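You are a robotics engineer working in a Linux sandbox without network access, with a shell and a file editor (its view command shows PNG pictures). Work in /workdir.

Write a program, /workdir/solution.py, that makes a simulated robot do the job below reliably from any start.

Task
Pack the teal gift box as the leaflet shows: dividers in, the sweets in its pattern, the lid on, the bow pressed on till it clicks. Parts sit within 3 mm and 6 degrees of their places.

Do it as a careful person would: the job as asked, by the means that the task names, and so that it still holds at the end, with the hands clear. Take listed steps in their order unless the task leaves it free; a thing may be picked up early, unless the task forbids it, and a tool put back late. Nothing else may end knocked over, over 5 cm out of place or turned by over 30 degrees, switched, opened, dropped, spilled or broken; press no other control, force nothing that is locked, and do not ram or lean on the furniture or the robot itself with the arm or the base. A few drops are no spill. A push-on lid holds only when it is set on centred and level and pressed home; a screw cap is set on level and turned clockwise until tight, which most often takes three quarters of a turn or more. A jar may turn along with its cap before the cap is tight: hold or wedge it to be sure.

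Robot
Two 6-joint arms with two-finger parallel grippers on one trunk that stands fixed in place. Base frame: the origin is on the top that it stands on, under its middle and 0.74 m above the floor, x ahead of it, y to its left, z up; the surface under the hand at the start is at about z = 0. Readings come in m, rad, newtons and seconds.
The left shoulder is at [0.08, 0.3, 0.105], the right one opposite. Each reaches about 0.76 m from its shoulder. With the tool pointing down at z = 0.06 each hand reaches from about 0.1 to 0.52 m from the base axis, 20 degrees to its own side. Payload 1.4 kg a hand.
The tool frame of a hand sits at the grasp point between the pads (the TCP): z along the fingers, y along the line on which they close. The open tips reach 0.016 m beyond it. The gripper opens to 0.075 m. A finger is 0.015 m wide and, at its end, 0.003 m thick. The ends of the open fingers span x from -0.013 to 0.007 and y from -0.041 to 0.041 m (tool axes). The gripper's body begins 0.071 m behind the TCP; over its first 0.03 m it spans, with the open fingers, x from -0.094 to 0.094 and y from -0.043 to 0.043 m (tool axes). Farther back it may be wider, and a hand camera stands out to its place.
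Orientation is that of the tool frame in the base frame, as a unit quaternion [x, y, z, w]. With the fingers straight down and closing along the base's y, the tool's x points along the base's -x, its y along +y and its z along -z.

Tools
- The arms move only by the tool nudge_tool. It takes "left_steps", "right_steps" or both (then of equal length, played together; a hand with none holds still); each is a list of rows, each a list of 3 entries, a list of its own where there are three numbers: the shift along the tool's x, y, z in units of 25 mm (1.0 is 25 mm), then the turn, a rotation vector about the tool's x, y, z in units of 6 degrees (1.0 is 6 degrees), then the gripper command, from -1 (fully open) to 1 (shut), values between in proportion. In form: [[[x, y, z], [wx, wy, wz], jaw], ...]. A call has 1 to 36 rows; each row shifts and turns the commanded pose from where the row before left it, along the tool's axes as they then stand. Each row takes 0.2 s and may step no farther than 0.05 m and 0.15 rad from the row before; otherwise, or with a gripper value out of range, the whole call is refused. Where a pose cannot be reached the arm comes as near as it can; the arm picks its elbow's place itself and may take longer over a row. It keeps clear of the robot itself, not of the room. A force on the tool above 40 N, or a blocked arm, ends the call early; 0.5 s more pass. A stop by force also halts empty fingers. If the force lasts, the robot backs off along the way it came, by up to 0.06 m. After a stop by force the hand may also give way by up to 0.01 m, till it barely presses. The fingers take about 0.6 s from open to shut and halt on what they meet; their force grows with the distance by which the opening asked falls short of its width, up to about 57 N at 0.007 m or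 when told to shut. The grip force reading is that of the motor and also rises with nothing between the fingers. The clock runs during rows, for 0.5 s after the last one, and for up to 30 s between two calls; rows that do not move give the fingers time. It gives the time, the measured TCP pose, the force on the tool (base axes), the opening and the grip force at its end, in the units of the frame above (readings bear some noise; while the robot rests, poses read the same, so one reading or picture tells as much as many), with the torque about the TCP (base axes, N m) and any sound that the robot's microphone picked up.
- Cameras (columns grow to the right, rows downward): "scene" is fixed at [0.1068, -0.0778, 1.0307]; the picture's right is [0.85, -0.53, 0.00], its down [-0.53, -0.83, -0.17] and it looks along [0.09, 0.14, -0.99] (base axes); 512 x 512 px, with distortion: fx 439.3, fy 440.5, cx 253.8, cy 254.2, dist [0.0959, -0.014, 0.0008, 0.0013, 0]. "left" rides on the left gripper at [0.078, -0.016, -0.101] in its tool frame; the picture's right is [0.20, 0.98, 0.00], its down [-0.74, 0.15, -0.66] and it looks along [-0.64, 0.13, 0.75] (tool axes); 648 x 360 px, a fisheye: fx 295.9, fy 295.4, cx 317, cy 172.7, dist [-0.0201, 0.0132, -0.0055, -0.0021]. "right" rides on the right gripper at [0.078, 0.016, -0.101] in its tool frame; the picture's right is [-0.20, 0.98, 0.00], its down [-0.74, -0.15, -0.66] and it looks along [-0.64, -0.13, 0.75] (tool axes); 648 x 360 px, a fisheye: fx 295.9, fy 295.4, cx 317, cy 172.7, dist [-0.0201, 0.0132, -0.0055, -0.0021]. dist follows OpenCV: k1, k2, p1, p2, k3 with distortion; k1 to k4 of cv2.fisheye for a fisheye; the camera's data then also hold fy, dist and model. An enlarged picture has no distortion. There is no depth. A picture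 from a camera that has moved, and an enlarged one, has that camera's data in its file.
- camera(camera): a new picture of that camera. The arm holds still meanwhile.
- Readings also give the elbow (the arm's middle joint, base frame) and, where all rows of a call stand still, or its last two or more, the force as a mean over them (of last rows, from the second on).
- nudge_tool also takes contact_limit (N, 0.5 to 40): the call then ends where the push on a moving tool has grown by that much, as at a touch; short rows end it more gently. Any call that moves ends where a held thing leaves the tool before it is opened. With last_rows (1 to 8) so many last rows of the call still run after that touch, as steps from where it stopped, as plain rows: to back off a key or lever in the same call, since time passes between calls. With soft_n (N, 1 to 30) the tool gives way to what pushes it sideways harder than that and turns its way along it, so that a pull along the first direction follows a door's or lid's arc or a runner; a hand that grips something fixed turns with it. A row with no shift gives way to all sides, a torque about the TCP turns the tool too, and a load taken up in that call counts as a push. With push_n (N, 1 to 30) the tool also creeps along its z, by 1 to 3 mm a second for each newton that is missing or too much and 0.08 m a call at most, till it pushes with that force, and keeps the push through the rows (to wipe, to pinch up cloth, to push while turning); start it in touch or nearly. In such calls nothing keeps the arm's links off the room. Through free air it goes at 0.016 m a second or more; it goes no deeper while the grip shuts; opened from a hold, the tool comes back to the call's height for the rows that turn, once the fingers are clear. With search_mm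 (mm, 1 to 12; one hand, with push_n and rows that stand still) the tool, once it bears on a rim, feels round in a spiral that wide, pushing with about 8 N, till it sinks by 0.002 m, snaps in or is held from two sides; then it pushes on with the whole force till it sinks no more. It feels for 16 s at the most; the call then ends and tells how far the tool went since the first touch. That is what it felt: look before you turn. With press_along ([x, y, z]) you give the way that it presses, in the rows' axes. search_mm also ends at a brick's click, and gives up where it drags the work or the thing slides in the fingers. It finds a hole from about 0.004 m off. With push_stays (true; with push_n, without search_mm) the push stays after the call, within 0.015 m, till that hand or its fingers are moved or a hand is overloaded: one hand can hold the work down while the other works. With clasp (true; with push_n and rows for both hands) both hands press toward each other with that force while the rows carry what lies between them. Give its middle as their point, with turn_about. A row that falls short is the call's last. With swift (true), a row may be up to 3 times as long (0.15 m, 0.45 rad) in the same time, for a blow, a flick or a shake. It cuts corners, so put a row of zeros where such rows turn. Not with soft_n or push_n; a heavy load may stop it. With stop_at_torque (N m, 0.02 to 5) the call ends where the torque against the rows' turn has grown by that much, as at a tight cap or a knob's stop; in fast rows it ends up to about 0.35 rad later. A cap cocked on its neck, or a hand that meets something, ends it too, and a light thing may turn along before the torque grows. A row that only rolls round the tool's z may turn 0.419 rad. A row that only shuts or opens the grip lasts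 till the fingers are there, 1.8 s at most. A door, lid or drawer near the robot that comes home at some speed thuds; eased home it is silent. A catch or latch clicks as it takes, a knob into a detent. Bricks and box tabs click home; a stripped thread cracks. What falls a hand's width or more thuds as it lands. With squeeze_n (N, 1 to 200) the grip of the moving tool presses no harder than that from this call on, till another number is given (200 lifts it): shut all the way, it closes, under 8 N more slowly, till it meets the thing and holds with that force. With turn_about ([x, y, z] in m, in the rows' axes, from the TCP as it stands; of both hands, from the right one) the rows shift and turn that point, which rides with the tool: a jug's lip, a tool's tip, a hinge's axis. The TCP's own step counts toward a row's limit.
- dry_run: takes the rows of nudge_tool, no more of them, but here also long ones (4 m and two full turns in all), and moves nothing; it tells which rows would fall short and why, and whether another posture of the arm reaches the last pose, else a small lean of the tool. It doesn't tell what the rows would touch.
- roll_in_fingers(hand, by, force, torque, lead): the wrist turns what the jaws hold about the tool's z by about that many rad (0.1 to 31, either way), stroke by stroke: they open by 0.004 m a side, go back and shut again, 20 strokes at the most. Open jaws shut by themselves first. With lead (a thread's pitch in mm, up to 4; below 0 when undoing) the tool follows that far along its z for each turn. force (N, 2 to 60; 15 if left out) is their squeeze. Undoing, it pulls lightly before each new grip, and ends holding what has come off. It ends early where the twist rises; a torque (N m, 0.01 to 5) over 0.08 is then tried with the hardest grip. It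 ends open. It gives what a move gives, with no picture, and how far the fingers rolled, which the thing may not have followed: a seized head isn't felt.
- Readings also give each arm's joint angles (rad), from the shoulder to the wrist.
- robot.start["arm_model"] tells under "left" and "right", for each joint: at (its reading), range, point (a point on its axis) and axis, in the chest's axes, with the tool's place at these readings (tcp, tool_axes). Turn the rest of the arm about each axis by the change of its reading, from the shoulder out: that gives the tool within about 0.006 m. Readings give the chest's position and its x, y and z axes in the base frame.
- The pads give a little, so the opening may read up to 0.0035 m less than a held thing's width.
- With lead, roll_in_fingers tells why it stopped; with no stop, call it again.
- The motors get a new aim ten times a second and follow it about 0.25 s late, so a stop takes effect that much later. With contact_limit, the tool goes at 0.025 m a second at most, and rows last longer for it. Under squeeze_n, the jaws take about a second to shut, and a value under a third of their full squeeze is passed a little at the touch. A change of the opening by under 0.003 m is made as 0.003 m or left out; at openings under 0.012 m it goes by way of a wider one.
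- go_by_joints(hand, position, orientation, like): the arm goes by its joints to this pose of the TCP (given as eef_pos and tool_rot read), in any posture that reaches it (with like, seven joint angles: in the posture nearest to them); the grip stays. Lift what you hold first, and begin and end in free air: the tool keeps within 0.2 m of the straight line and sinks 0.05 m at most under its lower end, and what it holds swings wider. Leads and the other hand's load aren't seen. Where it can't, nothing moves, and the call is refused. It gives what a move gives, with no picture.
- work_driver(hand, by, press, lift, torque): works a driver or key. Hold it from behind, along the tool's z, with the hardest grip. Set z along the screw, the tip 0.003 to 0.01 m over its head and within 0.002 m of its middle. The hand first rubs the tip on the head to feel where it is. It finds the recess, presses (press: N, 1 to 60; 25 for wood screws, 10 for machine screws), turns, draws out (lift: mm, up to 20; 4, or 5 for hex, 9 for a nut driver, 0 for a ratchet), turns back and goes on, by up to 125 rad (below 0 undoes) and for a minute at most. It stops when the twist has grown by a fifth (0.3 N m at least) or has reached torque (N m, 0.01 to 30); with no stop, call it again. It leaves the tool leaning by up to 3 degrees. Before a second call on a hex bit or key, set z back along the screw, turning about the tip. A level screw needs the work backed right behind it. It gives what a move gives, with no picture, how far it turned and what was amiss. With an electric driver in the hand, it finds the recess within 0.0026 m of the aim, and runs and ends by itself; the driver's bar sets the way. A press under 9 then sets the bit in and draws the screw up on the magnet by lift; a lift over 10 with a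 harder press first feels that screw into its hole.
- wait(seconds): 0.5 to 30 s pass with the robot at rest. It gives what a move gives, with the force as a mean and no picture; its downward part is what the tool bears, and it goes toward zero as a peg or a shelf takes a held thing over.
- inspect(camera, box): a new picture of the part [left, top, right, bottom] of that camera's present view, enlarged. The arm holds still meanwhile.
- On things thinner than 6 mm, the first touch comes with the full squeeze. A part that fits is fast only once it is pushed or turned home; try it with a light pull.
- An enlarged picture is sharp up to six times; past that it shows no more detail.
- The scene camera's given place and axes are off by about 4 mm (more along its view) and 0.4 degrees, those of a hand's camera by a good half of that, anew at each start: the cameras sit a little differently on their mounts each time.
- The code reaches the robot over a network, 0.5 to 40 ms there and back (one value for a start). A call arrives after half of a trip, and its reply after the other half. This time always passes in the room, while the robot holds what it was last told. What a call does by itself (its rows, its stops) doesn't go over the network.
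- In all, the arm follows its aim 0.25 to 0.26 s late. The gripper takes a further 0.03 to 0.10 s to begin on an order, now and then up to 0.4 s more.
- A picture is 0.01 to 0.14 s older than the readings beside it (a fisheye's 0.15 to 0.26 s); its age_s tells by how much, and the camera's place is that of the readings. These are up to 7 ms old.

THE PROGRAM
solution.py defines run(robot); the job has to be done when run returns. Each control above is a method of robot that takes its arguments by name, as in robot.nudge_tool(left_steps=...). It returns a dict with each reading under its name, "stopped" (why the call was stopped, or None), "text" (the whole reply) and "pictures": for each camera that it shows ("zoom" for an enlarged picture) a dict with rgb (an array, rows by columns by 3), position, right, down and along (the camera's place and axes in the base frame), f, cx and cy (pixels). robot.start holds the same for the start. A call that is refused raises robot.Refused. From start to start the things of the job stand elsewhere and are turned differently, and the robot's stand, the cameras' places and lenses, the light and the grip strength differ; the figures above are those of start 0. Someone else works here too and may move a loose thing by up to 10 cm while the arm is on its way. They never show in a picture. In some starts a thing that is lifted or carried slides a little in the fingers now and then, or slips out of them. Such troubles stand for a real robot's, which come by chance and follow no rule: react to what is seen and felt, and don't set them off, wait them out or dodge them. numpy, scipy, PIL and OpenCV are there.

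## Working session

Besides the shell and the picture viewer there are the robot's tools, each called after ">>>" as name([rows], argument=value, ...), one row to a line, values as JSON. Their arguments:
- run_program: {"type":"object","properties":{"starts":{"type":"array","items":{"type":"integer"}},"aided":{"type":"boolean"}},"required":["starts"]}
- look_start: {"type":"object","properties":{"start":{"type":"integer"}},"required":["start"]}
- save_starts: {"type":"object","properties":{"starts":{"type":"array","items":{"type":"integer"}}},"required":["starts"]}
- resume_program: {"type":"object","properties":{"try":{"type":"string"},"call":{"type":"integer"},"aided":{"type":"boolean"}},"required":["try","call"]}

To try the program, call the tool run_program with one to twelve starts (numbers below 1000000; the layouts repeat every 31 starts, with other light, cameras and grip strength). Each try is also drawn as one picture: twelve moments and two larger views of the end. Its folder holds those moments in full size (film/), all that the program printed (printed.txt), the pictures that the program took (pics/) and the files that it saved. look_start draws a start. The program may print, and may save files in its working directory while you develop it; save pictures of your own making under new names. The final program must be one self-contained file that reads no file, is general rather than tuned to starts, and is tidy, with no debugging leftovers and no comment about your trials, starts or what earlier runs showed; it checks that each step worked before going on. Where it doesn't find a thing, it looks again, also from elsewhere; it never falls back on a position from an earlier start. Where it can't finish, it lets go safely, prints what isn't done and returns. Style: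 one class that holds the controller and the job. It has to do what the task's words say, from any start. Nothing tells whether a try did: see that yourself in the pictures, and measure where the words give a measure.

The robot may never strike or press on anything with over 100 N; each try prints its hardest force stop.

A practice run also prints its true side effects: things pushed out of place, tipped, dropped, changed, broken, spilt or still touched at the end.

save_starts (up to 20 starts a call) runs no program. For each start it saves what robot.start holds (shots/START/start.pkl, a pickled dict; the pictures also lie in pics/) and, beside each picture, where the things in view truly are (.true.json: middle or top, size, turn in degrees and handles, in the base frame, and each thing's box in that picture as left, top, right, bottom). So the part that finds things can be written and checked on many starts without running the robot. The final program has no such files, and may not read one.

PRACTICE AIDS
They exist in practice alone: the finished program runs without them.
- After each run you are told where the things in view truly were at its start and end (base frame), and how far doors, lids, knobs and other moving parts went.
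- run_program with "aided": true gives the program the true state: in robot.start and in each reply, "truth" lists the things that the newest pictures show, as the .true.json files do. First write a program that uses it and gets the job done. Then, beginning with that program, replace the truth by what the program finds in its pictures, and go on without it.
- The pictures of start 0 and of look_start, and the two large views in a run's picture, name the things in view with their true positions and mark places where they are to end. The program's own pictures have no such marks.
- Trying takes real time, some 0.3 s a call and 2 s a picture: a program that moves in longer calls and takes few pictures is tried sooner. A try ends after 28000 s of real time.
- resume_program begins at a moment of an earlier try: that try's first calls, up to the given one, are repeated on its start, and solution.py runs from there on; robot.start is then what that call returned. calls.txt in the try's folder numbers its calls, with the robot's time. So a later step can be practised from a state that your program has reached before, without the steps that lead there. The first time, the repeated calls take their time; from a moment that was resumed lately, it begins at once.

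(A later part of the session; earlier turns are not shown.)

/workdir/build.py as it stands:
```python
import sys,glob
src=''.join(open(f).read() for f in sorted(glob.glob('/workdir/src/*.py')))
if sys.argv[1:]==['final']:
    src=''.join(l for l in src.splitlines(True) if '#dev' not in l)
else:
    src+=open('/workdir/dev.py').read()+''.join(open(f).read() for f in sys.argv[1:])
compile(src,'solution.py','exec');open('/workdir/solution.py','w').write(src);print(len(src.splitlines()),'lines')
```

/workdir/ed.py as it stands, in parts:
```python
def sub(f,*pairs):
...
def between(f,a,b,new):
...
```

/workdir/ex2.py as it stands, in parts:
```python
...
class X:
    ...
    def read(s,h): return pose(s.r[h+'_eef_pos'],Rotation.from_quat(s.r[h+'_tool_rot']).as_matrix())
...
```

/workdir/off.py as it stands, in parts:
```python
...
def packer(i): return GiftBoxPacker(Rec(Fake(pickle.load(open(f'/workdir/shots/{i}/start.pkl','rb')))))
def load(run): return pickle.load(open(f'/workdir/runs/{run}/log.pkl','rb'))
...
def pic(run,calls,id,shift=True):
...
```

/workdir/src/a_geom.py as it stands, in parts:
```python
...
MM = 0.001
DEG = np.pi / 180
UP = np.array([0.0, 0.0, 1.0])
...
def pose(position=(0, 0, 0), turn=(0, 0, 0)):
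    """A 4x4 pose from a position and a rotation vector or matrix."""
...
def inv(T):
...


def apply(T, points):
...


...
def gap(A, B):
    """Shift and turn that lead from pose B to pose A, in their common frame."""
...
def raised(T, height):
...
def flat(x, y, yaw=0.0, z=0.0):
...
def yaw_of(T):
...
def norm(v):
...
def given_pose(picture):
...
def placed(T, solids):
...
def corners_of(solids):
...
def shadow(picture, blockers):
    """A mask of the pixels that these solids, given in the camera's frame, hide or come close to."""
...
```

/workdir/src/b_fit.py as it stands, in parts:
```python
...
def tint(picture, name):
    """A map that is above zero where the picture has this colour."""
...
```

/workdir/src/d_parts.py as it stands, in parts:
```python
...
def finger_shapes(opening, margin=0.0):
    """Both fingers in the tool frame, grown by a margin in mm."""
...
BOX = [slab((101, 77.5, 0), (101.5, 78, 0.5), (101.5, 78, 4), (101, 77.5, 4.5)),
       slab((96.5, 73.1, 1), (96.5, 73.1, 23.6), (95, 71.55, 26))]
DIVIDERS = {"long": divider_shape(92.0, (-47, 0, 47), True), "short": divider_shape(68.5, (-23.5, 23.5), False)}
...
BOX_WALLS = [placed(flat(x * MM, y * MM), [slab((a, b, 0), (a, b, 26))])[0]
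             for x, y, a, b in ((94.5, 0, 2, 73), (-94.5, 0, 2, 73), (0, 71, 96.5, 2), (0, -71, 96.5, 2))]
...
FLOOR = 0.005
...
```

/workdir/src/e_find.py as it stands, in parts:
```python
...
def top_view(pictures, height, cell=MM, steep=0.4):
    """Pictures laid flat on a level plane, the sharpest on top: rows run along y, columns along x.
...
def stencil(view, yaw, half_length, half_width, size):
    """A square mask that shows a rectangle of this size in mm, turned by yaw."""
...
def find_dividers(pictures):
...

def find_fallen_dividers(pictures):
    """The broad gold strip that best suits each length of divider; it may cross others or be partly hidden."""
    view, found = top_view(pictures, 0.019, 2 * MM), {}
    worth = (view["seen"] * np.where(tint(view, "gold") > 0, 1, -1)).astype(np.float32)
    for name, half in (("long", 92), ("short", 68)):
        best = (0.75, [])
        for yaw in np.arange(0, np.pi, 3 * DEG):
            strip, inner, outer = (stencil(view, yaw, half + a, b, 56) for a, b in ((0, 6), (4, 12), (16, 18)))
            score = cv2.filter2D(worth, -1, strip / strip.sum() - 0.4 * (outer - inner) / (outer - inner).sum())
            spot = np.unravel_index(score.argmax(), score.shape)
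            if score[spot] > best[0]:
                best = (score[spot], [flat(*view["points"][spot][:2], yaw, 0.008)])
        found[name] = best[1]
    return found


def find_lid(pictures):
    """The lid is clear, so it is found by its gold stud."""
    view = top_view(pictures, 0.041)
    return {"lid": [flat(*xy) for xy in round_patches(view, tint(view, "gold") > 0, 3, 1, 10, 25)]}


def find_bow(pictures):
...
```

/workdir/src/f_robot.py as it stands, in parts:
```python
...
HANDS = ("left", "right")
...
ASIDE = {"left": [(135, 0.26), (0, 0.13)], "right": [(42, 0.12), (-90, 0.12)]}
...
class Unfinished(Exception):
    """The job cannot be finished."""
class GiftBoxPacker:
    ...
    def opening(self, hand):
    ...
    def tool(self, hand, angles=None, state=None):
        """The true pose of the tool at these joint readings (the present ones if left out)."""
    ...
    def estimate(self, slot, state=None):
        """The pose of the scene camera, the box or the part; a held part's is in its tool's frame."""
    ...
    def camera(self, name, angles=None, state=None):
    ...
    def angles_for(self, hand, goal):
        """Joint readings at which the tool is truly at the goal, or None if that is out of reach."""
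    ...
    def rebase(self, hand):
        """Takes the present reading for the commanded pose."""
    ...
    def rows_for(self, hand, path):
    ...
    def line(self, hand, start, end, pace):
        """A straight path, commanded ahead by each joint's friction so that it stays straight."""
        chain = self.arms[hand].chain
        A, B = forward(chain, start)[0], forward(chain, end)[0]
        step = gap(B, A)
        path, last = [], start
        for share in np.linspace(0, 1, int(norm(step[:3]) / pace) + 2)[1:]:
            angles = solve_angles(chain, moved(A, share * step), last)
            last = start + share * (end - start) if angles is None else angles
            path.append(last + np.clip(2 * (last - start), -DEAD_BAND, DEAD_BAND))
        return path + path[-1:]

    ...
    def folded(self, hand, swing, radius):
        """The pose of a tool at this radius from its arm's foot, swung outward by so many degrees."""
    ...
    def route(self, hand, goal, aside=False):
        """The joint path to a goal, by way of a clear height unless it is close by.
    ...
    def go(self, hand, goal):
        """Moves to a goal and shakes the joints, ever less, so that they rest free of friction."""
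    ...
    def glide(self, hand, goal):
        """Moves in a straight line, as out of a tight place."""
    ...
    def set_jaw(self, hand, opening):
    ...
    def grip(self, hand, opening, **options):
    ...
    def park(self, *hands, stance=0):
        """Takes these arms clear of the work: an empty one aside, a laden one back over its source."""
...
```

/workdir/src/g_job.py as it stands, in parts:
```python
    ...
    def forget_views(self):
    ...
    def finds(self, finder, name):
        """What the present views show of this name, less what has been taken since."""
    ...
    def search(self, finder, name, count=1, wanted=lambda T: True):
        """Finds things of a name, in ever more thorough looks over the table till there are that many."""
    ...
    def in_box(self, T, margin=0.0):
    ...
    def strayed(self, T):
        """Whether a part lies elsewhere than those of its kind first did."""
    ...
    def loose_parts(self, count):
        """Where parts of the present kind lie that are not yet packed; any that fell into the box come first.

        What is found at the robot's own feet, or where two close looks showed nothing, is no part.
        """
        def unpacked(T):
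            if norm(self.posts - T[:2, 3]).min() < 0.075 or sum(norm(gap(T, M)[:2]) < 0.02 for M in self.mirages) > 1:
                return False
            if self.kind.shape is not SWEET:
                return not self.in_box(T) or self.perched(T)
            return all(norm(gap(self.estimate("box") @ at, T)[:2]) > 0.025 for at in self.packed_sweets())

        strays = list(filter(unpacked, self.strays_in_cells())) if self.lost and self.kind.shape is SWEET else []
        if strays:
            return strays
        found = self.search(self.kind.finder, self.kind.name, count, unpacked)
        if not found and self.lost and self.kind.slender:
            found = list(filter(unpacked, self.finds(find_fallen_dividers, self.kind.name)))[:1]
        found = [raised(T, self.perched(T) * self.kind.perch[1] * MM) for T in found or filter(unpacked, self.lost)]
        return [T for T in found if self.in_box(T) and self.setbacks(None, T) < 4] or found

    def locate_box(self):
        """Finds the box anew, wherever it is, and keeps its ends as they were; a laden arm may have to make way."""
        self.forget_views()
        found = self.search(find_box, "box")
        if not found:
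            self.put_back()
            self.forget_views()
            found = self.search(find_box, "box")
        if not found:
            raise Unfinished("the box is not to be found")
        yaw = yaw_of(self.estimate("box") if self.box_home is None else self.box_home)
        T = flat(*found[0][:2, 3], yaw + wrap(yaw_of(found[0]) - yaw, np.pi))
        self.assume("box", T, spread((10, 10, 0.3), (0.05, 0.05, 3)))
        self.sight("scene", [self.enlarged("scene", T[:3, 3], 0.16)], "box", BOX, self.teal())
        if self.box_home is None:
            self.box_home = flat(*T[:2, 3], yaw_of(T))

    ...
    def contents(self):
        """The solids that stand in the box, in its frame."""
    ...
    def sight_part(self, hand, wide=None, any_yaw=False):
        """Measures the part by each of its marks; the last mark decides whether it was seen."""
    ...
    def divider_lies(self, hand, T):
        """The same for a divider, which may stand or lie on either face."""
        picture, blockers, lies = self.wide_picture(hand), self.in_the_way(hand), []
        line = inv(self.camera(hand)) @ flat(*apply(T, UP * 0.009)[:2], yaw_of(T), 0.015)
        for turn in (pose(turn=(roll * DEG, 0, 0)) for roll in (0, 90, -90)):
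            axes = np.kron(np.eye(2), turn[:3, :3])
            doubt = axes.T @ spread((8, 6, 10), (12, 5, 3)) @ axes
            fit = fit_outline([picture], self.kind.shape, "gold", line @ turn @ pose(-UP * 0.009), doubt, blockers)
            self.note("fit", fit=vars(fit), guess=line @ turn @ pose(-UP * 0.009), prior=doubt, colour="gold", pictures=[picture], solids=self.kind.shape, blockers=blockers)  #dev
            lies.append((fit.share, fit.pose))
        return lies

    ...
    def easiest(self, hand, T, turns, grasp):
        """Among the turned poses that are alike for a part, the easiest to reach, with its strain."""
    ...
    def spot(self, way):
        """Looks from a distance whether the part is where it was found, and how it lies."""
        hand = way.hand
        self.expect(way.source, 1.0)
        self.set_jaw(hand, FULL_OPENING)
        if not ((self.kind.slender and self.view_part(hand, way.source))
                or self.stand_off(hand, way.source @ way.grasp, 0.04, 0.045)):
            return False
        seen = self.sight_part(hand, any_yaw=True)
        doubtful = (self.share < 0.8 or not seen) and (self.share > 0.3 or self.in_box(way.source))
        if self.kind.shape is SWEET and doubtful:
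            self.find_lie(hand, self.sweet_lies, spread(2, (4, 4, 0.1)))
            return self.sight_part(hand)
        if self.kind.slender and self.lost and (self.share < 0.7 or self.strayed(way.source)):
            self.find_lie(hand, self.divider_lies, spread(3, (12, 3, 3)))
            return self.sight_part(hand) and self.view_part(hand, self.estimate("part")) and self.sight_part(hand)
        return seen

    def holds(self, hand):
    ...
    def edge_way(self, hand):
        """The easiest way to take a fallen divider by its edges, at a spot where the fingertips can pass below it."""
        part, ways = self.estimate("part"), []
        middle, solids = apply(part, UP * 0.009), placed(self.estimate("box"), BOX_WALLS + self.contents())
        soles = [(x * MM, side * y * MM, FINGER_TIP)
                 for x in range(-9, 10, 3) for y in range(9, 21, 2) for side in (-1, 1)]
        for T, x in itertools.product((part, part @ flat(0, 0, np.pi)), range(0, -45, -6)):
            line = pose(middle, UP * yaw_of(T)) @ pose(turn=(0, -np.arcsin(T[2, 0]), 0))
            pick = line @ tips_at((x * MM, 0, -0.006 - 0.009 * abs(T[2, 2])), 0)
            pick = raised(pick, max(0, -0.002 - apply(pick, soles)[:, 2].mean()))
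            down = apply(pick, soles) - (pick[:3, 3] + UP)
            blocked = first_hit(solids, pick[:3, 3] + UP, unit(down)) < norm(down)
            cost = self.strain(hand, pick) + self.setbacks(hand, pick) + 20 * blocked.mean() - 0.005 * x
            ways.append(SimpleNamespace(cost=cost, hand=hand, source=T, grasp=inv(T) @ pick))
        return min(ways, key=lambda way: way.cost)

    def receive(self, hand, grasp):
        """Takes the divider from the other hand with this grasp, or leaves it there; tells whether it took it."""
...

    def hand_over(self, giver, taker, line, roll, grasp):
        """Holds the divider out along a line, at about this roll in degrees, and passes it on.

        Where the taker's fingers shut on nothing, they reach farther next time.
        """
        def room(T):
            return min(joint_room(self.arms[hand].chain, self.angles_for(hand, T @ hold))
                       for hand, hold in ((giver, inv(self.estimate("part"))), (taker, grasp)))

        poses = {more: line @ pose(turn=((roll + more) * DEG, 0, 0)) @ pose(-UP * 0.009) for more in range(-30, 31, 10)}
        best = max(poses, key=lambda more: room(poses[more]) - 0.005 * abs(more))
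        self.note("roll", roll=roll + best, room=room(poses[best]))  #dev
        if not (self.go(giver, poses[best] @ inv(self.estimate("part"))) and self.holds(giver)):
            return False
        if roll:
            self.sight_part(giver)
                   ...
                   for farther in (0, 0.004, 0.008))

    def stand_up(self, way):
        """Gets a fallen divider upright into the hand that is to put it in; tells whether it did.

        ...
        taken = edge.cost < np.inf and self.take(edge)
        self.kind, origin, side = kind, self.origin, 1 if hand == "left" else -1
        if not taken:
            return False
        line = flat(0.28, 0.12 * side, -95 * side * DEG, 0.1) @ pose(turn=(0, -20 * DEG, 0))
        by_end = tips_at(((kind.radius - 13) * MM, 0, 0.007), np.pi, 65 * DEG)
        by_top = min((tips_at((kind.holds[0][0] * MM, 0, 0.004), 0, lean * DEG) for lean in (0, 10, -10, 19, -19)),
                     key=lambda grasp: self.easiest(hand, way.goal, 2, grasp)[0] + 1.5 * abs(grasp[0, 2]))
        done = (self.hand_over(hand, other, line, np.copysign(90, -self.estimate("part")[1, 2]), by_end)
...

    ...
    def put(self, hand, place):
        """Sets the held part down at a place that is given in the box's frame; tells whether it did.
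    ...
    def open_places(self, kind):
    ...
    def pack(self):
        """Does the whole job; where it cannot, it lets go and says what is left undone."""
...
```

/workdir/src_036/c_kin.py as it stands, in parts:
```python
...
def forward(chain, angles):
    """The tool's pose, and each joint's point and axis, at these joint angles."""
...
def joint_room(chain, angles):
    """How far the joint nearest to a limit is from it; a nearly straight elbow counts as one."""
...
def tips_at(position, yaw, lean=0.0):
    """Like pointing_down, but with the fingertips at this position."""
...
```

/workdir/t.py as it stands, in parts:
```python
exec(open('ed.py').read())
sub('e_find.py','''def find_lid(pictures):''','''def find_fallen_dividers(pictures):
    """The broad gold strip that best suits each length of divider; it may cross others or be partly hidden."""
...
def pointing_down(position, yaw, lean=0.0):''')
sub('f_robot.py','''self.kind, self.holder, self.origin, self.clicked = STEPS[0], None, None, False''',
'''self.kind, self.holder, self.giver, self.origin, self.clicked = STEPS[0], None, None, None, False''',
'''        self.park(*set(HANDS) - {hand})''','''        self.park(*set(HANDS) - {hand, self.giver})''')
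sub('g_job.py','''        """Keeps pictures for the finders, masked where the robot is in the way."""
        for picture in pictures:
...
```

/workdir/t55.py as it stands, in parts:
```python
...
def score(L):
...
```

```bash
cd /workdir && python - <<'E'
from ed import *
sub('g_job.py',
'''        line = flat(0.28, 0.12 * side, -95 * side * DEG, 0.1) @ pose(turn=(0, -20 * DEG, 0))
        by_end = tips_at(((kind.radius - 13) * MM, 0, 0.007), np.pi, 65 * DEG)
        by_top = min((tips_at((kind.holds[0][0] * MM, 0, 0.004), 0, lean * DEG) for lean in (0, 10, -10, 19, -19)),
''','''        line = flat(0.28, 0.12 * side, -100 * side * DEG, 0.1) @ pose(turn=(0, -25 * DEG, 0))
        by_end = tips_at(((kind.radius - 13) * MM, 0, 0.009), np.pi, 85 * DEG)
        by_top = min((tips_at((kind.holds[0][0] * MM, 0, 0.005), 0, lean * DEG) for lean in (0, 10, -10, 19)),
''',
'''        middle, solids = apply(part, UP * 0.009), placed(self.estimate("box"), BOX_WALLS + self.contents())
''','''        middle, solids = apply(part, UP * 0.009), placed(self.estimate("box"), BOX[:1] + BOX_WALLS + self.contents())
''',
'''flat(*apply(T, UP * 0.009)[:2], yaw_of(T), 0.015)''','''flat(*apply(T, UP * 0.009)[:2], yaw_of(T), 0.025 if self.in_box(T) else 0.015)''',
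'''        found = self.search(self.kind.finder, self.kind.name, count, unpacked)
        if not found and self.lost and self.kind.slender:
            found = list(filter(unpacked, self.finds(find_fallen_dividers, self.kind.name)))[:1]
''','''        finder = find_fallen_dividers if self.lost and self.kind.slender else self.kind.finder
        found = self.search(finder, self.kind.name, count, unpacked)
''',
'''        if self.kind.slender and self.lost and (self.share < 0.7 or self.strayed(way.source)):
''','''        if self.kind.slender and (0.3 < self.share < 0.6 or self.lost and (self.share < 0.7 or self.strayed(way.source))):
''')
between('e_find.py','def find_fallen_dividers(pictures):','def find_lid(','''def find_fallen_dividers(pictures):
    """Adds to the clear finds the broad gold strips of each length, which may cross others or be partly hidden."""
    view, found = top_view(pictures, 0.019, 2 * MM), find_dividers(pictures)
    gold, other = (np.float32(view["seen"] & ((tint(view, "gold") > 0) == which)) for which in (True, False))
    yaws = np.arange(0, np.pi, 3 * DEG)
    for name, half in (("long", 92), ("short", 68)):
        scores = []
        for yaw in yaws:
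            strip, inner, outer = (stencil(view, yaw, half + a, b, 56) for a, b in ((0, 6), (4, 12), (16, 18)))
            scores.append(cv2.filter2D(gold - 3 * other, -1, strip / strip.sum())
                          - 0.4 * cv2.filter2D(gold - other, -1, (outer - inner) / (outer - inner).sum()))
        best = np.max(scores, axis=0)
        for spot in map(tuple, np.argwhere((best > 0.7) & (best == ndimage.maximum_filter(best, 41)))):
            T = flat(*view["points"][spot][:2], yaws[np.argmax([score[spot] for score in scores])], 0.008)
            find_fallen_dividers.log.append((name, T[:2, 3] * 1e3, best[spot]))  #dev
            if all(norm(gap(T, known)[:2]) > 0.03 for known in found["long"] + found["short"]):
                found[name].append(T)
    return found
find_fallen_dividers.log = []  #dev


''')
E
python build.py e17.py; cat > t78.py <<'E'
exec(open('off.py').read())
np.set_printoptions(precision=2)
from scipy.spatial import cKDTree
def boxpts(x0,x1,y,z0,z1): return np.array(list(itertools.product(np.linspace(x0,x1,9),np.linspace(-y,y,7),np.linspace(z0,z1,5))))*MM
PTS=np.r_[boxpts(-94,94,43,-101,-71),boxpts(-60,14,70,-70,-42),boxpts(-85,0,40,-200,-100),boxpts(-45,6,30,-42,-20),boxpts(50,97,35,-130,-87)]
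for hand,other,side in (('left','right',1),):
  for half in (68,92):
   for roll in (-110,-90,-60,60,90):
    p=packer(0);c=p.arms[other].chain;arm=p.arms[other]
    line = flat(0.28, 0.12 * side, -100 * side * DEG, 0.1) @ pose(turn=(0, -25 * DEG, 0))
    END=tips_at(((half-13)*MM,0,.009),np.pi,85*DEG)
    arm.aim=p.angles_for(other,p.folded(other,*ASIDE[other][0]));arm.aside=True
    H=line@pose(turn=(roll*DEG,0,0))@pose((0,0,-.009));H2=line@pose(turn=(20*DEG,0,0))@pose((0,0,-.009))
    A1=line@pose(turn=((roll-np.sign(roll)*90)*DEG*(abs(roll)<100),0,0))@tips_at((0,0,-.006),0);A2=H2@tips_at((-.009 if half==68 else -.035,0,.005),0)
    div=np.array([(x*MM,0,z*MM) for x in np.linspace(-half,half,20) for z in (0,18)]);out=[]
    for goal,aside,A,D in ((H@END@pose((0,.03,-.04)),0,A1,H),(H@END@pose((0,-.03,-.04)),0,A1,H),(H@END,0,A1,None),(H2@END,0,None,None),(H2@END@pose((0,0,-.04)),0,A2,None),(p.folded(other,*ASIDE[other][0]),1,A2,H2)):
        path=np.array([arm.aim]+p.route(other,goal,bool(aside)));arm.aim=path[-1]
        Ts=[forward(c,q)[0] for q in path];tips=np.r_[PTS,corners_of(finger_shapes(.03))]
        d=-1 if A is None else min(cKDTree(apply(A,PTS)).query(apply(T,PTS))[0].min() for T in Ts)*1e3
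        dd=-1 if D is None else min(cKDTree(apply(D,div)).query(apply(T,tips))[0].min() for T in Ts)*1e3
        low=min(apply(T,tips)[:,2].min() for T in Ts)*1e3
        if A is None: low=min(low,min(apply(T@inv(END),div)[:,2].min() for T in Ts)*1e3)
        out.append('%d:%.0f/%.0f/z%.0f'%(len(path),d,dd,low))
    print(half,roll,*out)
E
python t78.py
```

```text
2213 lines
68 -110 37:45/29/z94 6:45/27/z56 8:23/-1/z56 53:-1/-1/z4 6:29/-1/z77 45:52/30/z94
68 -90 37:39/29/z94 7:39/27/z72 8:19/-1/z72 47:-1/-1/z16 6:29/-1/z77 45:52/30/z94
68 -60 38:39/29/z94 8:39/26/z84 8:19/-1/z84 32:-1/-1/z41 6:29/-1/z77 45:52/30/z94
68 60 53:69/29/z84 7:39/27/z84 7:19/-1/z89 14:-1/-1/z62 6:29/-1/z77 45:52/30/z94
68 90 56:69/29/z72 7:39/27/z72 6:19/-1/z82 24:-1/-1/z54 6:29/-1/z77 45:52/30/z94
92 -110 35:66/29/z94 6:66/27/z66 8:45/-1/z66 53:-1/-1/z-28 6:62/-1/z87 45:97/30/z94
92 -90 35:61/29/z94 7:61/27/z82 8:41/-1/z82 47:-1/-1/z-11 6:62/-1/z87 45:97/30/z94
92 -60 36:61/29/z94 8:61/26/z94 8:41/-1/z94 32:-1/-1/z22 6:62/-1/z87 45:97/30/z94
92 60 53:89/29/z94 7:61/27/z94 7:41/-1/z99 14:-1/-1/z51 6:62/-1/z87 45:97/30/z94
92 90 56:89/29/z82 7:61/27/z82 6:41/-1/z92 24:-1/-1/z40 6:62/-1/z87 45:97/30/z94
```

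```bash
cd /workdir && python - <<'E'
from ed import *
between('g_job.py','    def hand_over(self, giver, taker, line, roll, grasp):','    def stand_up(self, way):','''    def held_out(self, taker, grasp, roll):
        """The holder's pose that offers the divider between the arms, rolled by about so many degrees."""
        def room(T):
            return min(joint_room(self.arms[hand].chain, self.angles_for(hand, T @ hold))
                       for hand, hold in ((self.holder, inv(self.estimate("part"))), (taker, grasp)))

        side = 1 if (self.holder if roll else taker) == "left" else -1
        line = flat(0.28, 0.12 * side, -100 * side * DEG, 0.1) @ pose(turn=(0, -25 * DEG, 0))
        poses = {more: line @ pose(turn=((roll + more) * DEG, 0, 0)) @ pose(-UP * 0.009) for more in range(-30, 31, 10)}
        best = max(poses, key=lambda more: room(poses[more]) - 0.005 * abs(more))
        self.note("roll", roll=roll + best, room=room(poses[best]))  #dev
        return poses[best] @ inv(self.estimate("part"))

    def hand_over(self, giver, taker, grasp):
        """Passes the divider on; where the taker's fingers shut on nothing, they reach farther next time."""
        return any(self.holds(giver) and self.receive(taker, grasp @ pose((0, 0, farther)))
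                   for farther in (0, 0.004, 0.008))

''')
between('g_job.py','        self.kind, origin, side = kind','        self.forget_views()\n        self.origin = origin if','''        self.kind, origin, done = kind, self.origin, False
        if not taken:
            return False
        by_end = tips_at(((kind.radius - 13) * MM, 0, 0.009), np.pi, 85 * DEG)
        by_top = min((tips_at((kind.holds[0][0] * MM, 0, 0.005), 0, lean * DEG) for lean in (0, 10, -10, 19)),
                     key=lambda grasp: self.easiest(hand, way.goal, 2, grasp)[0] + 1.5 * abs(grasp[0, 2]))
        if self.go(hand, self.held_out(other, by_end, np.copysign(90, -self.estimate("part")[1, 2]))):
            self.sight_part(hand)
            done = (self.hand_over(hand, other, by_end) and self.glide(other, self.held_out(hand, by_top, 0))
                    and self.hand_over(other, hand, by_top))
''')
sub('f_robot.py','''        for share in np.linspace(0, 1, int(norm(step[:3]) / pace) + 2)[1:]:
''','''        for share in np.linspace(0, 1, int(max(norm(step[:3]) / pace, norm(step[3:]) / 0.1)) + 2)[1:]:
''')
sub('g_job.py','''        if self.kind.slender and (0.3 < self.share < 0.6 or self.lost and (self.share < 0.7 or self.strayed(way.source))):
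''','''        doubtful = 0.3 < self.share < 0.6 or (self.lost and (self.share < 0.7 or self.strayed(way.source)))
        if self.kind.slender and doubtful:
''')
E
python build.py e17.py; sed -i 's/path=np.array(\[arm.aim\]+p.route(other,goal,bool(aside)));/path=np.array([arm.aim]+(p.route(other,goal,bool(aside)) if A is not None else p.line(other,arm.aim,p.angles_for(other,goal),.006)));/; s/(H2@END,0,None,None)/(H2@END,0,None,None)/; s/d=-1 if A is None else min(cKDTree(apply(A,PTS))/d=min(cKDTree(apply(A1@pose((0,0,-.04)) if A is None else A,PTS))/' t78.py; python t78.py | cut -c1-100; ls runs/037_start53 | head; ls runs/036_start38
```

```text
2214 lines
68 -110 37:45/29/z94 6:45/27/z56 8:23/-1/z56 25:26/-1/z66 6:27/-1/z81 45:52/30/z94
68 -90 37:39/29/z94 7:39/27/z72 8:19/-1/z72 22:26/-1/z69 6:27/-1/z81 45:52/30/z94
68 -60 38:39/29/z94 8:39/26/z84 8:19/-1/z84 16:26/-1/z62 6:30/-1/z77 45:52/30/z94
68 60 53:69/29/z84 7:39/27/z84 7:19/-1/z89 9:29/-1/z60 6:29/-1/z75 45:52/30/z94
68 90 56:69/29/z72 7:39/27/z72 6:19/-1/z82 15:30/-1/z60 6:29/-1/z75 45:52/30/z94
92 -110 35:66/29/z94 6:66/27/z66 8:45/-1/z66 25:45/-1/z58 6:61/-1/z91 45:97/30/z94
92 -90 35:61/29/z94 7:61/27/z82 8:41/-1/z82 22:45/-1/z59 6:61/-1/z91 45:97/30/z94
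92 -60 36:61/29/z94 8:61/26/z94 8:41/-1/z94 16:45/-1/z51 6:64/-1/z87 45:97/30/z94
92 60 53:89/29/z94 7:61/27/z94 7:41/-1/z99 9:44/-1/z50 6:62/-1/z86 45:97/30/z94
92 90 56:89/29/z82 7:61/27/z82 6:41/-1/z92 15:45/-1/z50 6:62/-1/z86 45:97/30/z94
calls.txt
film
film.png
log.pkl
log.txt
pics
printed.txt
solution.py
calls.txt
film
film.png
log.pkl
log.txt
pics
printed.txt
solution.py
```

```bash
cd /workdir && sed -i 's/-100 \* side \* DEG, 0.1) @/-100 * side * DEG, 0.11) @/' src/g_job.py && python build.py e17.py && cat > t79.py <<'E'
exec(open('off.py').read())
p=packer(0);line=flat(.28,.12,-100*DEG,.11)@pose(turn=(0,-25*DEG,0))
print(['%.2f'%joint_room(p.arms['left'].chain,p.angles_for('left',line@pose(turn=(r*DEG,0,0))@tips_at((0,0,-.006),0,l*DEG)@pose((0,0,-.04)))) for r,l in ((-10,0),(0,0),(20,0),(0,10),(0,19),(0,-10))])
for run in sys.argv[1:]:
    calls,notes,_=load(run);drop=False;packed=[];last=-1
    for n,tag,k in notes:
        if tag=='dropped': drop=True
        if tag=='plan': place=k['index'];kind=k['kind']
        if tag=='check' and not isinstance(place,int): packed.append(placed(flat(place[0]*MM,place[1]*MM,np.pi/2*(kind=='short'),FLOOR),DIVIDERS[kind]))
        if tag=='search' and drop and k['looks']==1 and k['name']!='box' and n!=last:
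            last=n;P=[];m=n
            while calls[m][0]=='inspect': P.append(pic(run,calls,'%03d_zoom'%m));m-=1
            cam=given_pose(calls[0][2]['pictures']['scene'])
            for q in P: q['camera']=cam;q['hidden']=shadow(q,placed(inv(cam)@k['box'],[s for x in packed for s in x]))
            find_fallen_dividers.log.clear();f=find_fallen_dividers(P);f0=find_dividers(P)
            tr=[t for c in calls[m:n+1] for t in c[2].get('truth',[]) if 'divider' in t['name'] and abs(t['centre'][2]-.014)>.0015]
            tr={(t['name'][:1],round(t['centre'][0]*1e3),round(t['centre'][1]*1e3),round(t['centre'][2]*1e3)) for t in tr}
            print(run[-3:],n,k['name'],'clear',len(f0[k['name']]),'more',{a:[tuple((T[:2,3]*1e3).round().astype(int).tolist()) for T in f[a][len(f0[a]):]] for a in f},'fallen',[t for t in tr if t[3]!=17],['%s%.2f'%(a[0],c) for a,b,c in find_fallen_dividers.log])
E
time python t79.py 037_start201 037_start38 037_start41 037_start53 036_start38 2>&1 | cut -c1-230
```

```text
2214 lines
['0.05', '0.24', '0.60', '0.27', '0.27', '0.19']
201 68 long clear 0 more {'long': [(179, 423)], 'short': []} fallen [] ['l1.28', 's1.29']
201 163 long clear 2 more {'long': [], 'short': []} fallen [('l', 323, 205, 28)] ['l1.39', 's1.33', 's0.78']
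201 248 long clear 1 more {'long': [], 'short': []} fallen [] ['s0.74']
201 285 short clear 0 more {'long': [], 'short': []} fallen [] []
201 315 short clear 0 more {'long': [], 'short': []} fallen [] []
201 352 short clear 0 more {'long': [], 'short': []} fallen [] []
201 376 short clear 1 more {'long': [], 'short': []} fallen [('s', 252, 313, 2)] ['s1.32']
201 474 short clear 0 more {'long': [], 'short': [(263, 119)]} fallen [('s', 264, 118, 27)] ['s1.03']
201 595 short clear 0 more {'long': [], 'short': [(299, 97)]} fallen [('s', 297, 97, 27)] ['s1.09']
t38 134 short clear 2 more {'long': [], 'short': [(283, 197)]} fallen [('s', 287, 197, 27)] ['s1.17']
t38 326 short clear 1 more {'long': [], 'short': [(273, 207)]} fallen [('s', 275, 208, 28)] ['s1.12']
t38 403 short clear 1 more {'long': [], 'short': [(273, 207)]} fallen [('s', 275, 208, 27), ('s', 268, 290, 20)] ['s1.12']
t38 557 short clear 1 more {'long': [], 'short': [(271, 211)]} fallen [('s', 274, 212, 27)] ['s1.13', 's1.39']
t38 706 short clear 1 more {'long': [], 'short': [(271, 211)]} fallen [('s', 274, 212, 27), ('s', 313, 82, 2)] ['s1.29', 's1.14']
t38 854 short clear 1 more {'long': [], 'short': [(271, 211)]} fallen [('s', 312, 84, 2), ('s', 274, 212, 27)] ['s1.29', 's1.14']
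t41 134 short clear 3 more {'long': [], 'short': []} fallen [] ['s0.77', 's0.95']
t41 166 short clear 0 more {'long': [], 'short': []} fallen [] []
t41 192 short clear 0 more {'long': [], 'short': []} fallen [] []
t41 216 short clear 0 more {'long': [], 'short': [(241, 331)]} fallen [('s', 240, 326, 27)] ['s1.18']
t41 353 short clear 1 more {'long': [], 'short': []} fallen [('s', 302, 110, 2)] ['s1.35']
t41 660 short clear 1 more {'long': [], 'short': []} fallen [('s', 284, 120, 4)] ['s1.35']
t41 746 short clear 0 more {'long': [], 'short': [(295, 115)]} fallen [('s', 295, 112, 19)] ['s1.34']
t53 412 long clear 1 more {'long': [(225, 37)], 'short': [(217, 7), (233, 67)]} fallen [('l', 221, 42, 32)] ['l1.30', 's1.32', 's1.29', 's1.00']
t53 534 long clear 0 more {'long': [(219, 55)], 'short': [(203, 27)]} fallen [('l', 214, 49, 25), ('s', 201, 30, 32)] ['l1.27', 's1.21', 's1.24', 's0.84']
t53 700 short clear 1 more {'long': [], 'short': [(311, 113)]} fallen [('s', 320, 90, 2)] ['s1.28', 's0.81']
t53 744 short clear 1 more {'long': [], 'short': [(311, 113)]} fallen [('s', 320, 90, 2)] ['s1.28', 's0.82']
t53 905 short clear 1 more {'long': [], 'short': [(311, 113)]} fallen [('s', 320, 90, 2)] ['l0.82', 's1.28', 's1.31']
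t38 141 short clear 2 more {'long': [], 'short': [(279, 197)]} fallen [('s', 282, 198, 27)] ['s1.14']
t38 332 short clear 1 more {'long': [(247, 195)], 'short': []} fallen [('s', 263, 210, 26)] ['l0.84', 's1.22', 's1.39']
t38 428 short clear 0 more {'long': [(269, 221)], 'short': [(285, 263)]} fallen [('s', 262, 215, 27), ('s', 296, 272, 2)] ['l0.86', 's1.26']
t38 510 short clear 0 more {'long': [], 'short': [(285, 263)]} fallen [('s', 264, 227, 23), ('s', 296, 272, 2)] ['s1.26']
t38 636 short clear 0 more {'long': [], 'short': [(277, 109), (257, 225)]} fallen [('s', 280, 110, 23), ('s', 264, 227, 23)] ['s1.19', 's0.85']
t38 721 short clear 0 more {'long': [], 'short': [(267, 113), (259, 227)]} fallen [('s', 264, 230, 22), ('s', 269, 112, 23)] ['s1.13', 's0.87']
t38 804 short clear 0 more {'long': [], 'short': [(257, 111), (257, 227)]} fallen [('s', 264, 230, 22), ('s', 261, 112, 22)] ['s0.93', 's0.87']
real	2m24.944s
user	2m21.461s
sys	0m4.636s
```

```bash
cd /workdir && python - <<'E'
from ed import *
sub('e_find.py','for name, half in (("long", 92), ("short", 68)):\n        scores','for name, half, least in (("long", 92, 1.0), ("short", 68, 0.75)):\n        scores','(best > 0.7)','(best > least)')
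E
cat e14.py; nproc
```

```text
def experiment(p):
    """whole job; one part of each kind in DROP is let go on its way"""
    rnd=np.random.default_rng(int(p.robot.start['left_eef_pos'][0]*1e5));put=p.put;done=set();nth={k:rnd.integers(1,5) for k in DROP}
    def dropping(hand,place):
        if p.kind.name in DROP and p.kind.name not in done and len(p.open_places(p.kind))<=nth[p.kind.name]:
            done.add(p.kind.name)
            goal=p.easiest(hand,p.estimate('box')@place,p.kind.turns[1],inv(p.estimate('part')))[1]@inv(p.estimate('part'))
            path=p.route(hand,raised(goal,.057));k=max(2,int(len(path)*rnd.uniform(*DROP[p.kind.name])))
            rows=p.rows_for(hand,path[:k]);p.set_jaw(hand,p.opening(hand)+.008)
            for r in rows[-3:]: r[2]=p.arms[hand].jaw
            for a in range(0,len(rows),36): p.reading=p.robot.nudge_tool(**{hand+'_steps':rows[a:a+36]},squeeze_n=200 if a+36>=len(rows) else p.kind.squeeze)
            p.rebase(hand);p.grip(hand,0,squeeze_n=p.kind.squeeze)
            tr=p.robot.camera(camera='scene').get('truth',[]);c=p.tool(hand)[:3,3]
            p.note('dropped',at=c*1e3,inbox=apply(inv(p.estimate('box')),c)*1e3,t=[(np.array(t['centre'])*1e3,t['tilt']) for t in tr if p.kind.name in t['name'] and (t['tilt']>3 or t['centre'][2]>.022)])
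            return False
        return put(hand,place)
    p.put=dropping
    p.pack()
DROP={'chocolate':(.6,.9),'coconut':(.6,.9),'lid':(.3,.9),'bow':(.3,.9)}
2
```

```bash
cd /workdir && cat > e19.py <<'E'


def experiment(p):
    """whole job; one divider and one sweet are let go on their way"""
    rnd=np.random.default_rng(int(p.robot.start['left_eef_pos'][0]*1e5)+1);put=p.put;done=set()
    DROP={rnd.choice(['long','short','short']):(.15,.8),rnd.choice(['chocolate','coconut','pink']):(.15,.7)}
    nth={k:rnd.integers(1,{'long':3,'short':4}.get(k,5)) for k in DROP}
    def dropping(hand,place):
        if p.kind.name in DROP and p.kind.name not in done and len(p.open_places(p.kind))<=nth[p.kind.name]:
            done.add(p.kind.name)
            goal=p.easiest(hand,p.estimate('box')@place,p.kind.turns[1],inv(p.estimate('part')))[1]@inv(p.estimate('part'))
            p.park(*set(HANDS)-{hand})
            path=p.route(hand,raised(goal,.045));k=max(4,int(len(path)*rnd.uniform(*DROP[p.kind.name])))
            rows=p.rows_for(hand,path[:k]);p.set_jaw(hand,p.opening(hand)+.008)
            for r in rows[-3:]: r[2]=p.arms[hand].jaw
            for a in range(0,len(rows),36): p.reading=p.robot.nudge_tool(**{hand+'_steps':rows[a:a+36]},squeeze_n=200 if a+36>=len(rows) else p.kind.squeeze)
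            p.rebase(hand);p.grip(hand,0,squeeze_n=p.kind.squeeze)
            tr=p.robot.camera(camera='scene').get('truth',[]);c=p.tool(hand)[:3,3]
            p.note('dropped',at=c*1e3,inbox=apply(inv(p.estimate('box')),c)*1e3,t=[(np.array(t['centre'])*1e3,t['tilt']) for t in tr if p.kind.name in t['name'] and (t['tilt']>3 or t['centre'][2]>.022)])
            return False
        return put(hand,place)
    p.put=dropping
    fetch=p.fetch;n=[0]
    def counted(*a):
        n[0]+=1
        if n[0]>27: raise Unfinished('enough')
        return fetch(*a)
    p.fetch=counted
    p.pack()
E
python build.py e19.py
```

```text
2212 lines
```

>>> run_program(starts=[38,41,46,211,62,203], aided=true)

```text
start 38: the program ran to its end; ended at 1698 s after 889 calls; force stops 0; side effects: none; picture: runs/039_start38/film.png
truly, at the start (base frame, m): teal gift box middle [0.228, 0.124, 0.013], turned 77.0 degrees; long divider middle [0.184, 0.367, 0.017], turned -87.0 degrees; long divider middle [0.219, 0.369, 0.017], turned -87.0 degrees; short divider middle [0.253, 0.371, 0.017], turned -87.0 degrees; short divider middle [0.288, 0.373, 0.017], turned -87.0 degrees; short divider middle [0.323, 0.375, 0.017], turned -87.0 degrees; chocolate sweet middle [0.239, -0.107, 0.019], turned -91.0 degrees; chocolate sweet middle [0.238, -0.167, 0.019], turned -54.0 degrees; chocolate sweet middle [0.237, -0.227, 0.019], turned -17.0 degrees; chocolate sweet middle [0.236, -0.287, 0.019], turned 20.0 degrees; coconut sweet middle [0.299, -0.108, 0.019], turned -54.0 degrees; coconut sweet middle [0.298, -0.168, 0.019], turned -17.0 degrees; coconut sweet middle [0.297, -0.228, 0.019], turned 20.0 degrees; coconut sweet middle [0.296, -0.288, 0.019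], turned 57.0 degrees; pink sweet middle [0.359, -0.109, 0.019], turned -17.0 degrees; pink sweet middle [0.358, -0.169, 0.019], turned 20.0 degrees
truly, at the end (base frame, m): teal gift box middle [0.23, 0.127, 0.013], turned 77.0 degrees; long divider middle [0.207, 0.132, 0.014], turned 77.0 degrees; long divider middle [0.252, 0.122, 0.014], turned 77.0 degrees; short divider middle [0.24, 0.173, 0.014], turned 167.0 degrees; short divider middle [0.229, 0.127, 0.014], turned 168.0 degrees; short divider middle [0.219, 0.081, 0.014], turned 168.0 degrees; chocolate sweet middle [0.198, 0.207, 0.02], turned -133.0 degrees; chocolate sweet middle [0.291, 0.185, 0.02], turned 5.0 degrees; chocolate sweet middle [0.168, 0.07, 0.02], turned 46.0 degrees; chocolate sweet middle [0.259, 0.048, 0.02], turned 68.0 degrees; coconut sweet middle [0.245, 0.196, 0.02], turned -26.0 degrees; coconut sweet middle [0.281, 0.141, 0.02], turned 31.0 degrees; coconut sweet middle [0.214, 0.058, 0.02], turned 83.0 degrees; coconut sweet middle [0.178, 0.114, 0.02], turned -141.0 degrees; pink sweet middle [0.272, 0.095, 0.02], turned 30.0 degrees; pink sweet middle [0.224, 0.104, 0.02], turned 66.0 degrees
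The gift box is packed.
real 2444 s cpu 186

start 41: the program ran to its end; ended at 1933 s after 947 calls; force stops 0; side effects: none; picture: runs/039_start41/film.png
truly, at the start (base frame, m): teal gift box middle [0.208, 0.238, 0.013], turned -93.0 degrees; long divider middle [0.204, 0.467, 0.017], turned -64.0 degrees; long divider middle [0.236, 0.482, 0.017], turned -64.0 degrees; short divider middle [0.267, 0.498, 0.017], turned -64.0 degrees; short divider middle [0.299, 0.513, 0.017], turned -64.0 degrees; short divider middle [0.33, 0.528, 0.017], turned -64.0 degrees; chocolate sweet middle [0.185, 0.005, 0.019], turned -100.0 degrees; chocolate sweet middle [0.174, -0.054, 0.019], turned -63.0 degrees; chocolate sweet middle [0.163, -0.113, 0.019], turned -26.0 degrees; chocolate sweet middle [0.152, -0.172, 0.019], turned 11.0 degrees; coconut sweet middle [0.244, -0.005, 0.019], turned -63.0 degrees; coconut sweet middle [0.233, -0.064, 0.019], turned -26.0 degrees; coconut sweet middle [0.222, -0.123, 0.019], turned 11.0 degrees; coconut sweet middle [0.211, -0.182, 0.019], turned 48.0 degrees; pink sweet middle [0.303, -0.016, 0.019], turned -26.0 degrees; pink sweet middle [0.292, -0.075, 0.019], turned 11.0 degrees
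truly, at the end (base frame, m): teal gift box middle [0.207, 0.238, 0.013], turned -93.0 degrees; long divider middle [0.184, 0.239, 0.014], turned 87.0 degrees; long divider middle [0.231, 0.237, 0.014], turned 87.0 degrees; short divider middle [0.209, 0.285, 0.014], turned 177.0 degrees; short divider middle [0.207, 0.238, 0.014], turned 177.0 degrees; short divider middle [0.205, 0.191, 0.014], turned 177.0 degrees; chocolate sweet middle [0.259, 0.306, 0.02], turned -28.0 degrees; chocolate sweet middle [0.163, 0.31, 0.02], turned -33.0 degrees; chocolate sweet middle [0.252, 0.165, 0.02], turned 45.0 degrees; chocolate sweet middle [0.157, 0.169, 0.02], turned 79.0 degrees; coconut sweet middle [0.212, 0.309, 0.02], turned 38.0 degrees; coconut sweet middle [0.16, 0.215, 0.02], turned 121.0 degrees; coconut sweet middle [0.257, 0.259, 0.02], turned 74.0 degrees; coconut sweet middle [0.204, 0.169, 0.02], turned 120.0 degrees; pink sweet middle [0.207, 0.215, 0.02], turned -59.0 degrees; pink sweet middle [0.161, 0.263, 0.02], turned -22.0 degrees
The gift box is packed.
real 2675 s cpu 234

start 46: the program ran to its end; ended at 2838 s after 1729 calls; force stops 0; side effects: none; picture: runs/039_start46/film.png
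truly, at the start (base frame, m): teal gift box middle [0.252, 0.186, 0.013], turned 88.0 degrees; long divider middle [0.143, 0.427, 0.017], turned -77.0 degrees; long divider middle [0.177, 0.434, 0.017], turned -77.0 degrees; short divider middle [0.211, 0.442, 0.017], turned -77.0 degrees; short divider middle [0.246, 0.45, 0.017], turned -77.0 degrees; short divider middle [0.28, 0.457, 0.017], turned -77.0 degrees; chocolate sweet middle [0.168, 0.02, 0.019], turned -89.0 degrees; chocolate sweet middle [0.168, -0.04, 0.019], turned -52.0 degrees; chocolate sweet middle [0.169, -0.1, 0.019], turned -15.0 degrees; chocolate sweet middle [0.17, -0.16, 0.019], turned 22.0 degrees; coconut sweet middle [0.228, 0.02, 0.019], turned -52.0 degrees; coconut sweet middle [0.228, -0.04, 0.019], turned -15.0 degrees; coconut sweet middle [0.229, -0.1, 0.019], turned 22.0 degrees; coconut sweet middle [0.23, -0.16, 0.019], turned 59.0 degrees; pink sweet middle [0.288, 0.021, 0.019], turned -15.0 degrees; pink sweet middle [0.288, -0.039, 0.019], turned 22.0 degrees
truly, at the end (base frame, m): teal gift box middle [0.213, 0.195, 0.013], turned 91.0 degrees; long divider middle [0.237, 0.195, 0.014], turned 91.0 degrees; long divider middle [0.19, 0.195, 0.014], turned 91.0 degrees; short divider middle [0.214, 0.195, 0.014], turned -179.0 degrees; short divider middle [0.339, 0.362, 0.009], turned -142.0 degrees; short divider middle [0.215, 0.148, 0.014], turned -179.0 degrees; chocolate sweet middle [0.168, 0.02, 0.019], turned -89.0 degrees; chocolate sweet middle [0.168, -0.04, 0.019], turned -52.0 degrees; chocolate sweet middle [0.169, -0.1, 0.019], turned -15.0 degrees; chocolate sweet middle [0.17, -0.16, 0.019], turned 22.0 degrees; coconut sweet middle [0.228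, 0.02, 0.019], turned -52.0 degrees; coconut sweet middle [0.228, -0.04, 0.019], turned -15.0 degrees; coconut sweet middle [0.229, -0.1, 0.019], turned 22.0 degrees; coconut sweet middle [0.23, -0.16, 0.019], turned 59.0 degrees; pink sweet middle [0.288, 0.021, 0.019], turned -15.0 degrees; pink sweet middle [0.288, -0.039, 0.019], turned 22.0 degrees
Not done: 1 of the short parts could not be placed; short not packed; chocolate not packed; coconut not packed; pink not packed; lid not packed; bow not packed
real 4238 s cpu 362

start 211: the program ran to its end; ended at 2112 s after 1155 calls; force stops 0; side effects: none; picture: runs/039_start211/film.png
truly, at the start (base frame, m): teal gift box middle [0.285, 0.126, 0.013], turned 92.0 degrees; long divider middle [0.203, 0.403, 0.017], turned -103.0 degrees; short divider middle [0.237, 0.395, 0.017], turned -103.0 degrees; short divider middle [0.271, 0.387, 0.017], turned -103.0 degrees; short divider middle [0.305, 0.38, 0.017], turned -103.0 degrees; chocolate sweet middle [0.177, -0.099, 0.019], turned -84.0 degrees; chocolate sweet middle [0.183, -0.158, 0.019], turned -47.0 degrees; chocolate sweet middle [0.189, -0.218, 0.019], turned -10.0 degrees; chocolate sweet middle [0.194, -0.278, 0.019], turned 27.0 degrees; coconut sweet middle [0.237, -0.093, 0.019], turned -47.0 degrees; coconut sweet middle [0.243, -0.153, 0.019], turned -10.0 degrees; coconut sweet middle [0.248, -0.212, 0.019], turned 27.0 degrees; coconut sweet middle [0.254, -0.272, 0.019], turned 64.0 degrees; pink sweet middle [0.297, -0.087, 0.019], turned -10.0 degrees; pink sweet middle [0.302, -0.147, 0.019], turned 27.0 degrees; pink sweet middle [0.308, -0.207, 0.019], turned 64.0 degrees
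truly, at the end (base frame, m): teal gift box middle [0.291, 0.126, 0.013], turned 91.0 degrees; long divider middle [0.267, 0.126, 0.014], turned 91.0 degrees; long divider middle [0.314, 0.127, 0.014], turned 91.0 degrees; short divider middle [0.292, 0.079, 0.014], turned -179.0 degrees; short divider middle [0.29, 0.173, 0.014], turned -179.0 degrees; short divider middle [0.291, 0.126, 0.014], turned -179.0 degrees; chocolate sweet middle [0.242, 0.195, 0.02], turned -146.0 degrees; chocolate sweet middle [0.336, 0.197, 0.02], turned 28.0 degrees; chocolate sweet middle [0.338, 0.057, 0.02], turned 35.0 degrees; chocolate sweet middle [0.245, 0.056, 0.02], turned -168.0 degrees; coconut sweet middle [0.246, 0.104, 0.02], turned -155.0 degrees; coconut sweet middle [0.338, 0.15, 0.02], turned 20.0 degrees; coconut sweet middle [0.29, 0.195, 0.02], turned 61.0 degrees; coconut sweet middle [0.292, 0.058, 0.02], turned -176.0 degrees; pink sweet middle [0.291, 0.148, 0.02], turned 3.0 degrees; pink sweet middle [0.244, 0.149, 0.02], turned 87.0 degrees
Not done: a coconut part does not sit quite in its place
real 2855 s cpu 234

start 62: the program ran to its end; ended at 2123 s after 1015 calls; force stops 0; side effects: none; picture: runs/039_start62/film.png
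truly, at the start (base frame, m): teal gift box middle [0.16, 0.069, 0.013], turned 81.0 degrees; long divider middle [0.168, 0.349, 0.017], turned -69.0 degrees; long divider middle [0.201, 0.362, 0.017], turned -69.0 degrees; short divider middle [0.234, 0.375, 0.017], turned -69.0 degrees; short divider middle [0.266, 0.387, 0.017], turned -69.0 degrees; short divider middle [0.299, 0.4, 0.017], turned -69.0 degrees; chocolate sweet middle [0.179, -0.108, 0.019], turned -86.0 degrees; chocolate sweet middle [0.183, -0.168, 0.019], turned -49.0 degrees; chocolate sweet middle [0.187, -0.228, 0.019], turned -12.0 degrees; chocolate sweet middle [0.192, -0.288, 0.019], turned 25.0 degrees; coconut sweet middle [0.239, -0.104, 0.019], turned -49.0 degrees; coconut sweet middle [0.243, -0.164, 0.019], turned -12.0 degrees; coconut sweet middle [0.247, -0.223, 0.019], turned 25.0 degrees; coconut sweet middle [0.252, -0.283, 0.019], turned 62.0 degrees; pink sweet middle [0.299, -0.099, 0.019], turned -12.0 degrees; pink sweet middle [0.303, -0.159, 0.019], turned 25.0 degrees
truly, at the end (base frame, m): teal gift box middle [0.16, 0.07, 0.013], turned 81.0 degrees; long divider middle [0.184, 0.067, 0.014], turned 81.0 degrees; long divider middle [0.137, 0.074, 0.014], turned 81.0 degrees; short divider middle [0.16, 0.07, 0.014], turned 171.0 degrees; short divider middle [0.168, 0.117, 0.014], turned -9.0 degrees; short divider middle [0.153, 0.024, 0.014], turned 172.0 degrees; chocolate sweet middle [0.218, 0.133, 0.02], turned -165.0 degrees; chocolate sweet middle [0.104, 0.008, 0.02], turned -133.0 degrees; chocolate sweet middle [0.124, 0.146, 0.02], turned 69.0 degrees; chocolate sweet middle [0.197, -0.005, 0.02], turned -178.0 degrees; coconut sweet middle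 [0.171, 0.141, 0.02], turned -13.0 degrees; coconut sweet middle [0.11, 0.054, 0.02], turned -81.0 degrees; coconut sweet middle [0.15, 0.001, 0.02], turned 32.0 degrees; coconut sweet middle [0.211, 0.087, 0.02], turned 52.0 degrees; pink sweet middle [0.117, 0.101, 0.02], turned -97.0 degrees; pink sweet middle [0.164, 0.094, 0.02], turned -14.0 degrees
The gift box is packed.
real 2773 s cpu 218

start 203: the program ran to its end; ended at 1856 s after 955 calls; force stops 0; side effects: none; picture: runs/039_start203/film.png
truly, at the start (base frame, m): teal gift box middle [0.183, 0.046, 0.013], turned 169.0 degrees; long divider middle [0.2, 0.349, 0.017], turned -89.0 degrees; long divider middle [0.235, 0.349, 0.017], turned -89.0 degrees; short divider middle [0.27, 0.349, 0.017], turned -89.0 degrees; short divider middle [0.305, 0.35, 0.017], turned -89.0 degrees; short divider middle [0.34, 0.35, 0.017], turned -89.0 degrees; chocolate sweet middle [0.237, -0.128, 0.019], turned -110.0 degrees; chocolate sweet middle [0.216, -0.185, 0.019], turned -73.0 degrees; chocolate sweet middle [0.196, -0.241, 0.019], turned -36.0 degrees; chocolate sweet middle [0.175, -0.297, 0.019], turned 1.0 degrees; coconut sweet middle [0.293, -0.149, 0.019], turned -73.0 degrees; coconut sweet middle [0.273, -0.205, 0.019], turned -36.0 degrees; coconut sweet middle [0.252, -0.262, 0.019], turned 1.0 degrees; coconut sweet middle [0.231, -0.318, 0.019], turned 38.0 degrees; pink sweet middle [0.35, -0.17, 0.019], turned -36.0 degrees; pink sweet middle [0.329, -0.226, 0.019], turned 1.0 degrees
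truly, at the end (base frame, m): teal gift box middle [0.182, 0.041, 0.013], turned 169.0 degrees; long divider middle [0.177, 0.018, 0.014], turned 169.0 degrees; long divider middle [0.186, 0.064, 0.014], turned 169.0 degrees; short divider middle [0.182, 0.041, 0.014], turned 79.0 degrees; short divider middle [0.228, 0.032, 0.014], turned 79.0 degrees; short divider middle [0.136, 0.05, 0.014], turned 79.0 degrees; chocolate sweet middle [0.123, 0.101, 0.02], turned -136.0 degrees; chocolate sweet middle [0.105, 0.009, 0.02], turned -160.0 degrees; chocolate sweet middle [0.26, 0.074, 0.02], turned 59.0 degrees; chocolate sweet middle [0.243, -0.02, 0.02], turned 176.0 degrees; coconut sweet middle [0.169, 0.092, 0.02], turned -115.0 degrees; coconut sweet middle [0.112, 0.053, 0.02], turned -118.0 degrees; coconut sweet middle [0.253, 0.028, 0.02], turned 65.0 degrees; coconut sweet middle [0.197, -0.008, 0.02], turned 150.0 degrees; pink sweet middle [0.205, 0.038, 0.02], turned 12.0 degrees; pink sweet middle [0.214, 0.084, 0.02], turned -26.0 degrees
Not done: enough; lid not packed; bow not packed
real 2522 s cpu 206
```

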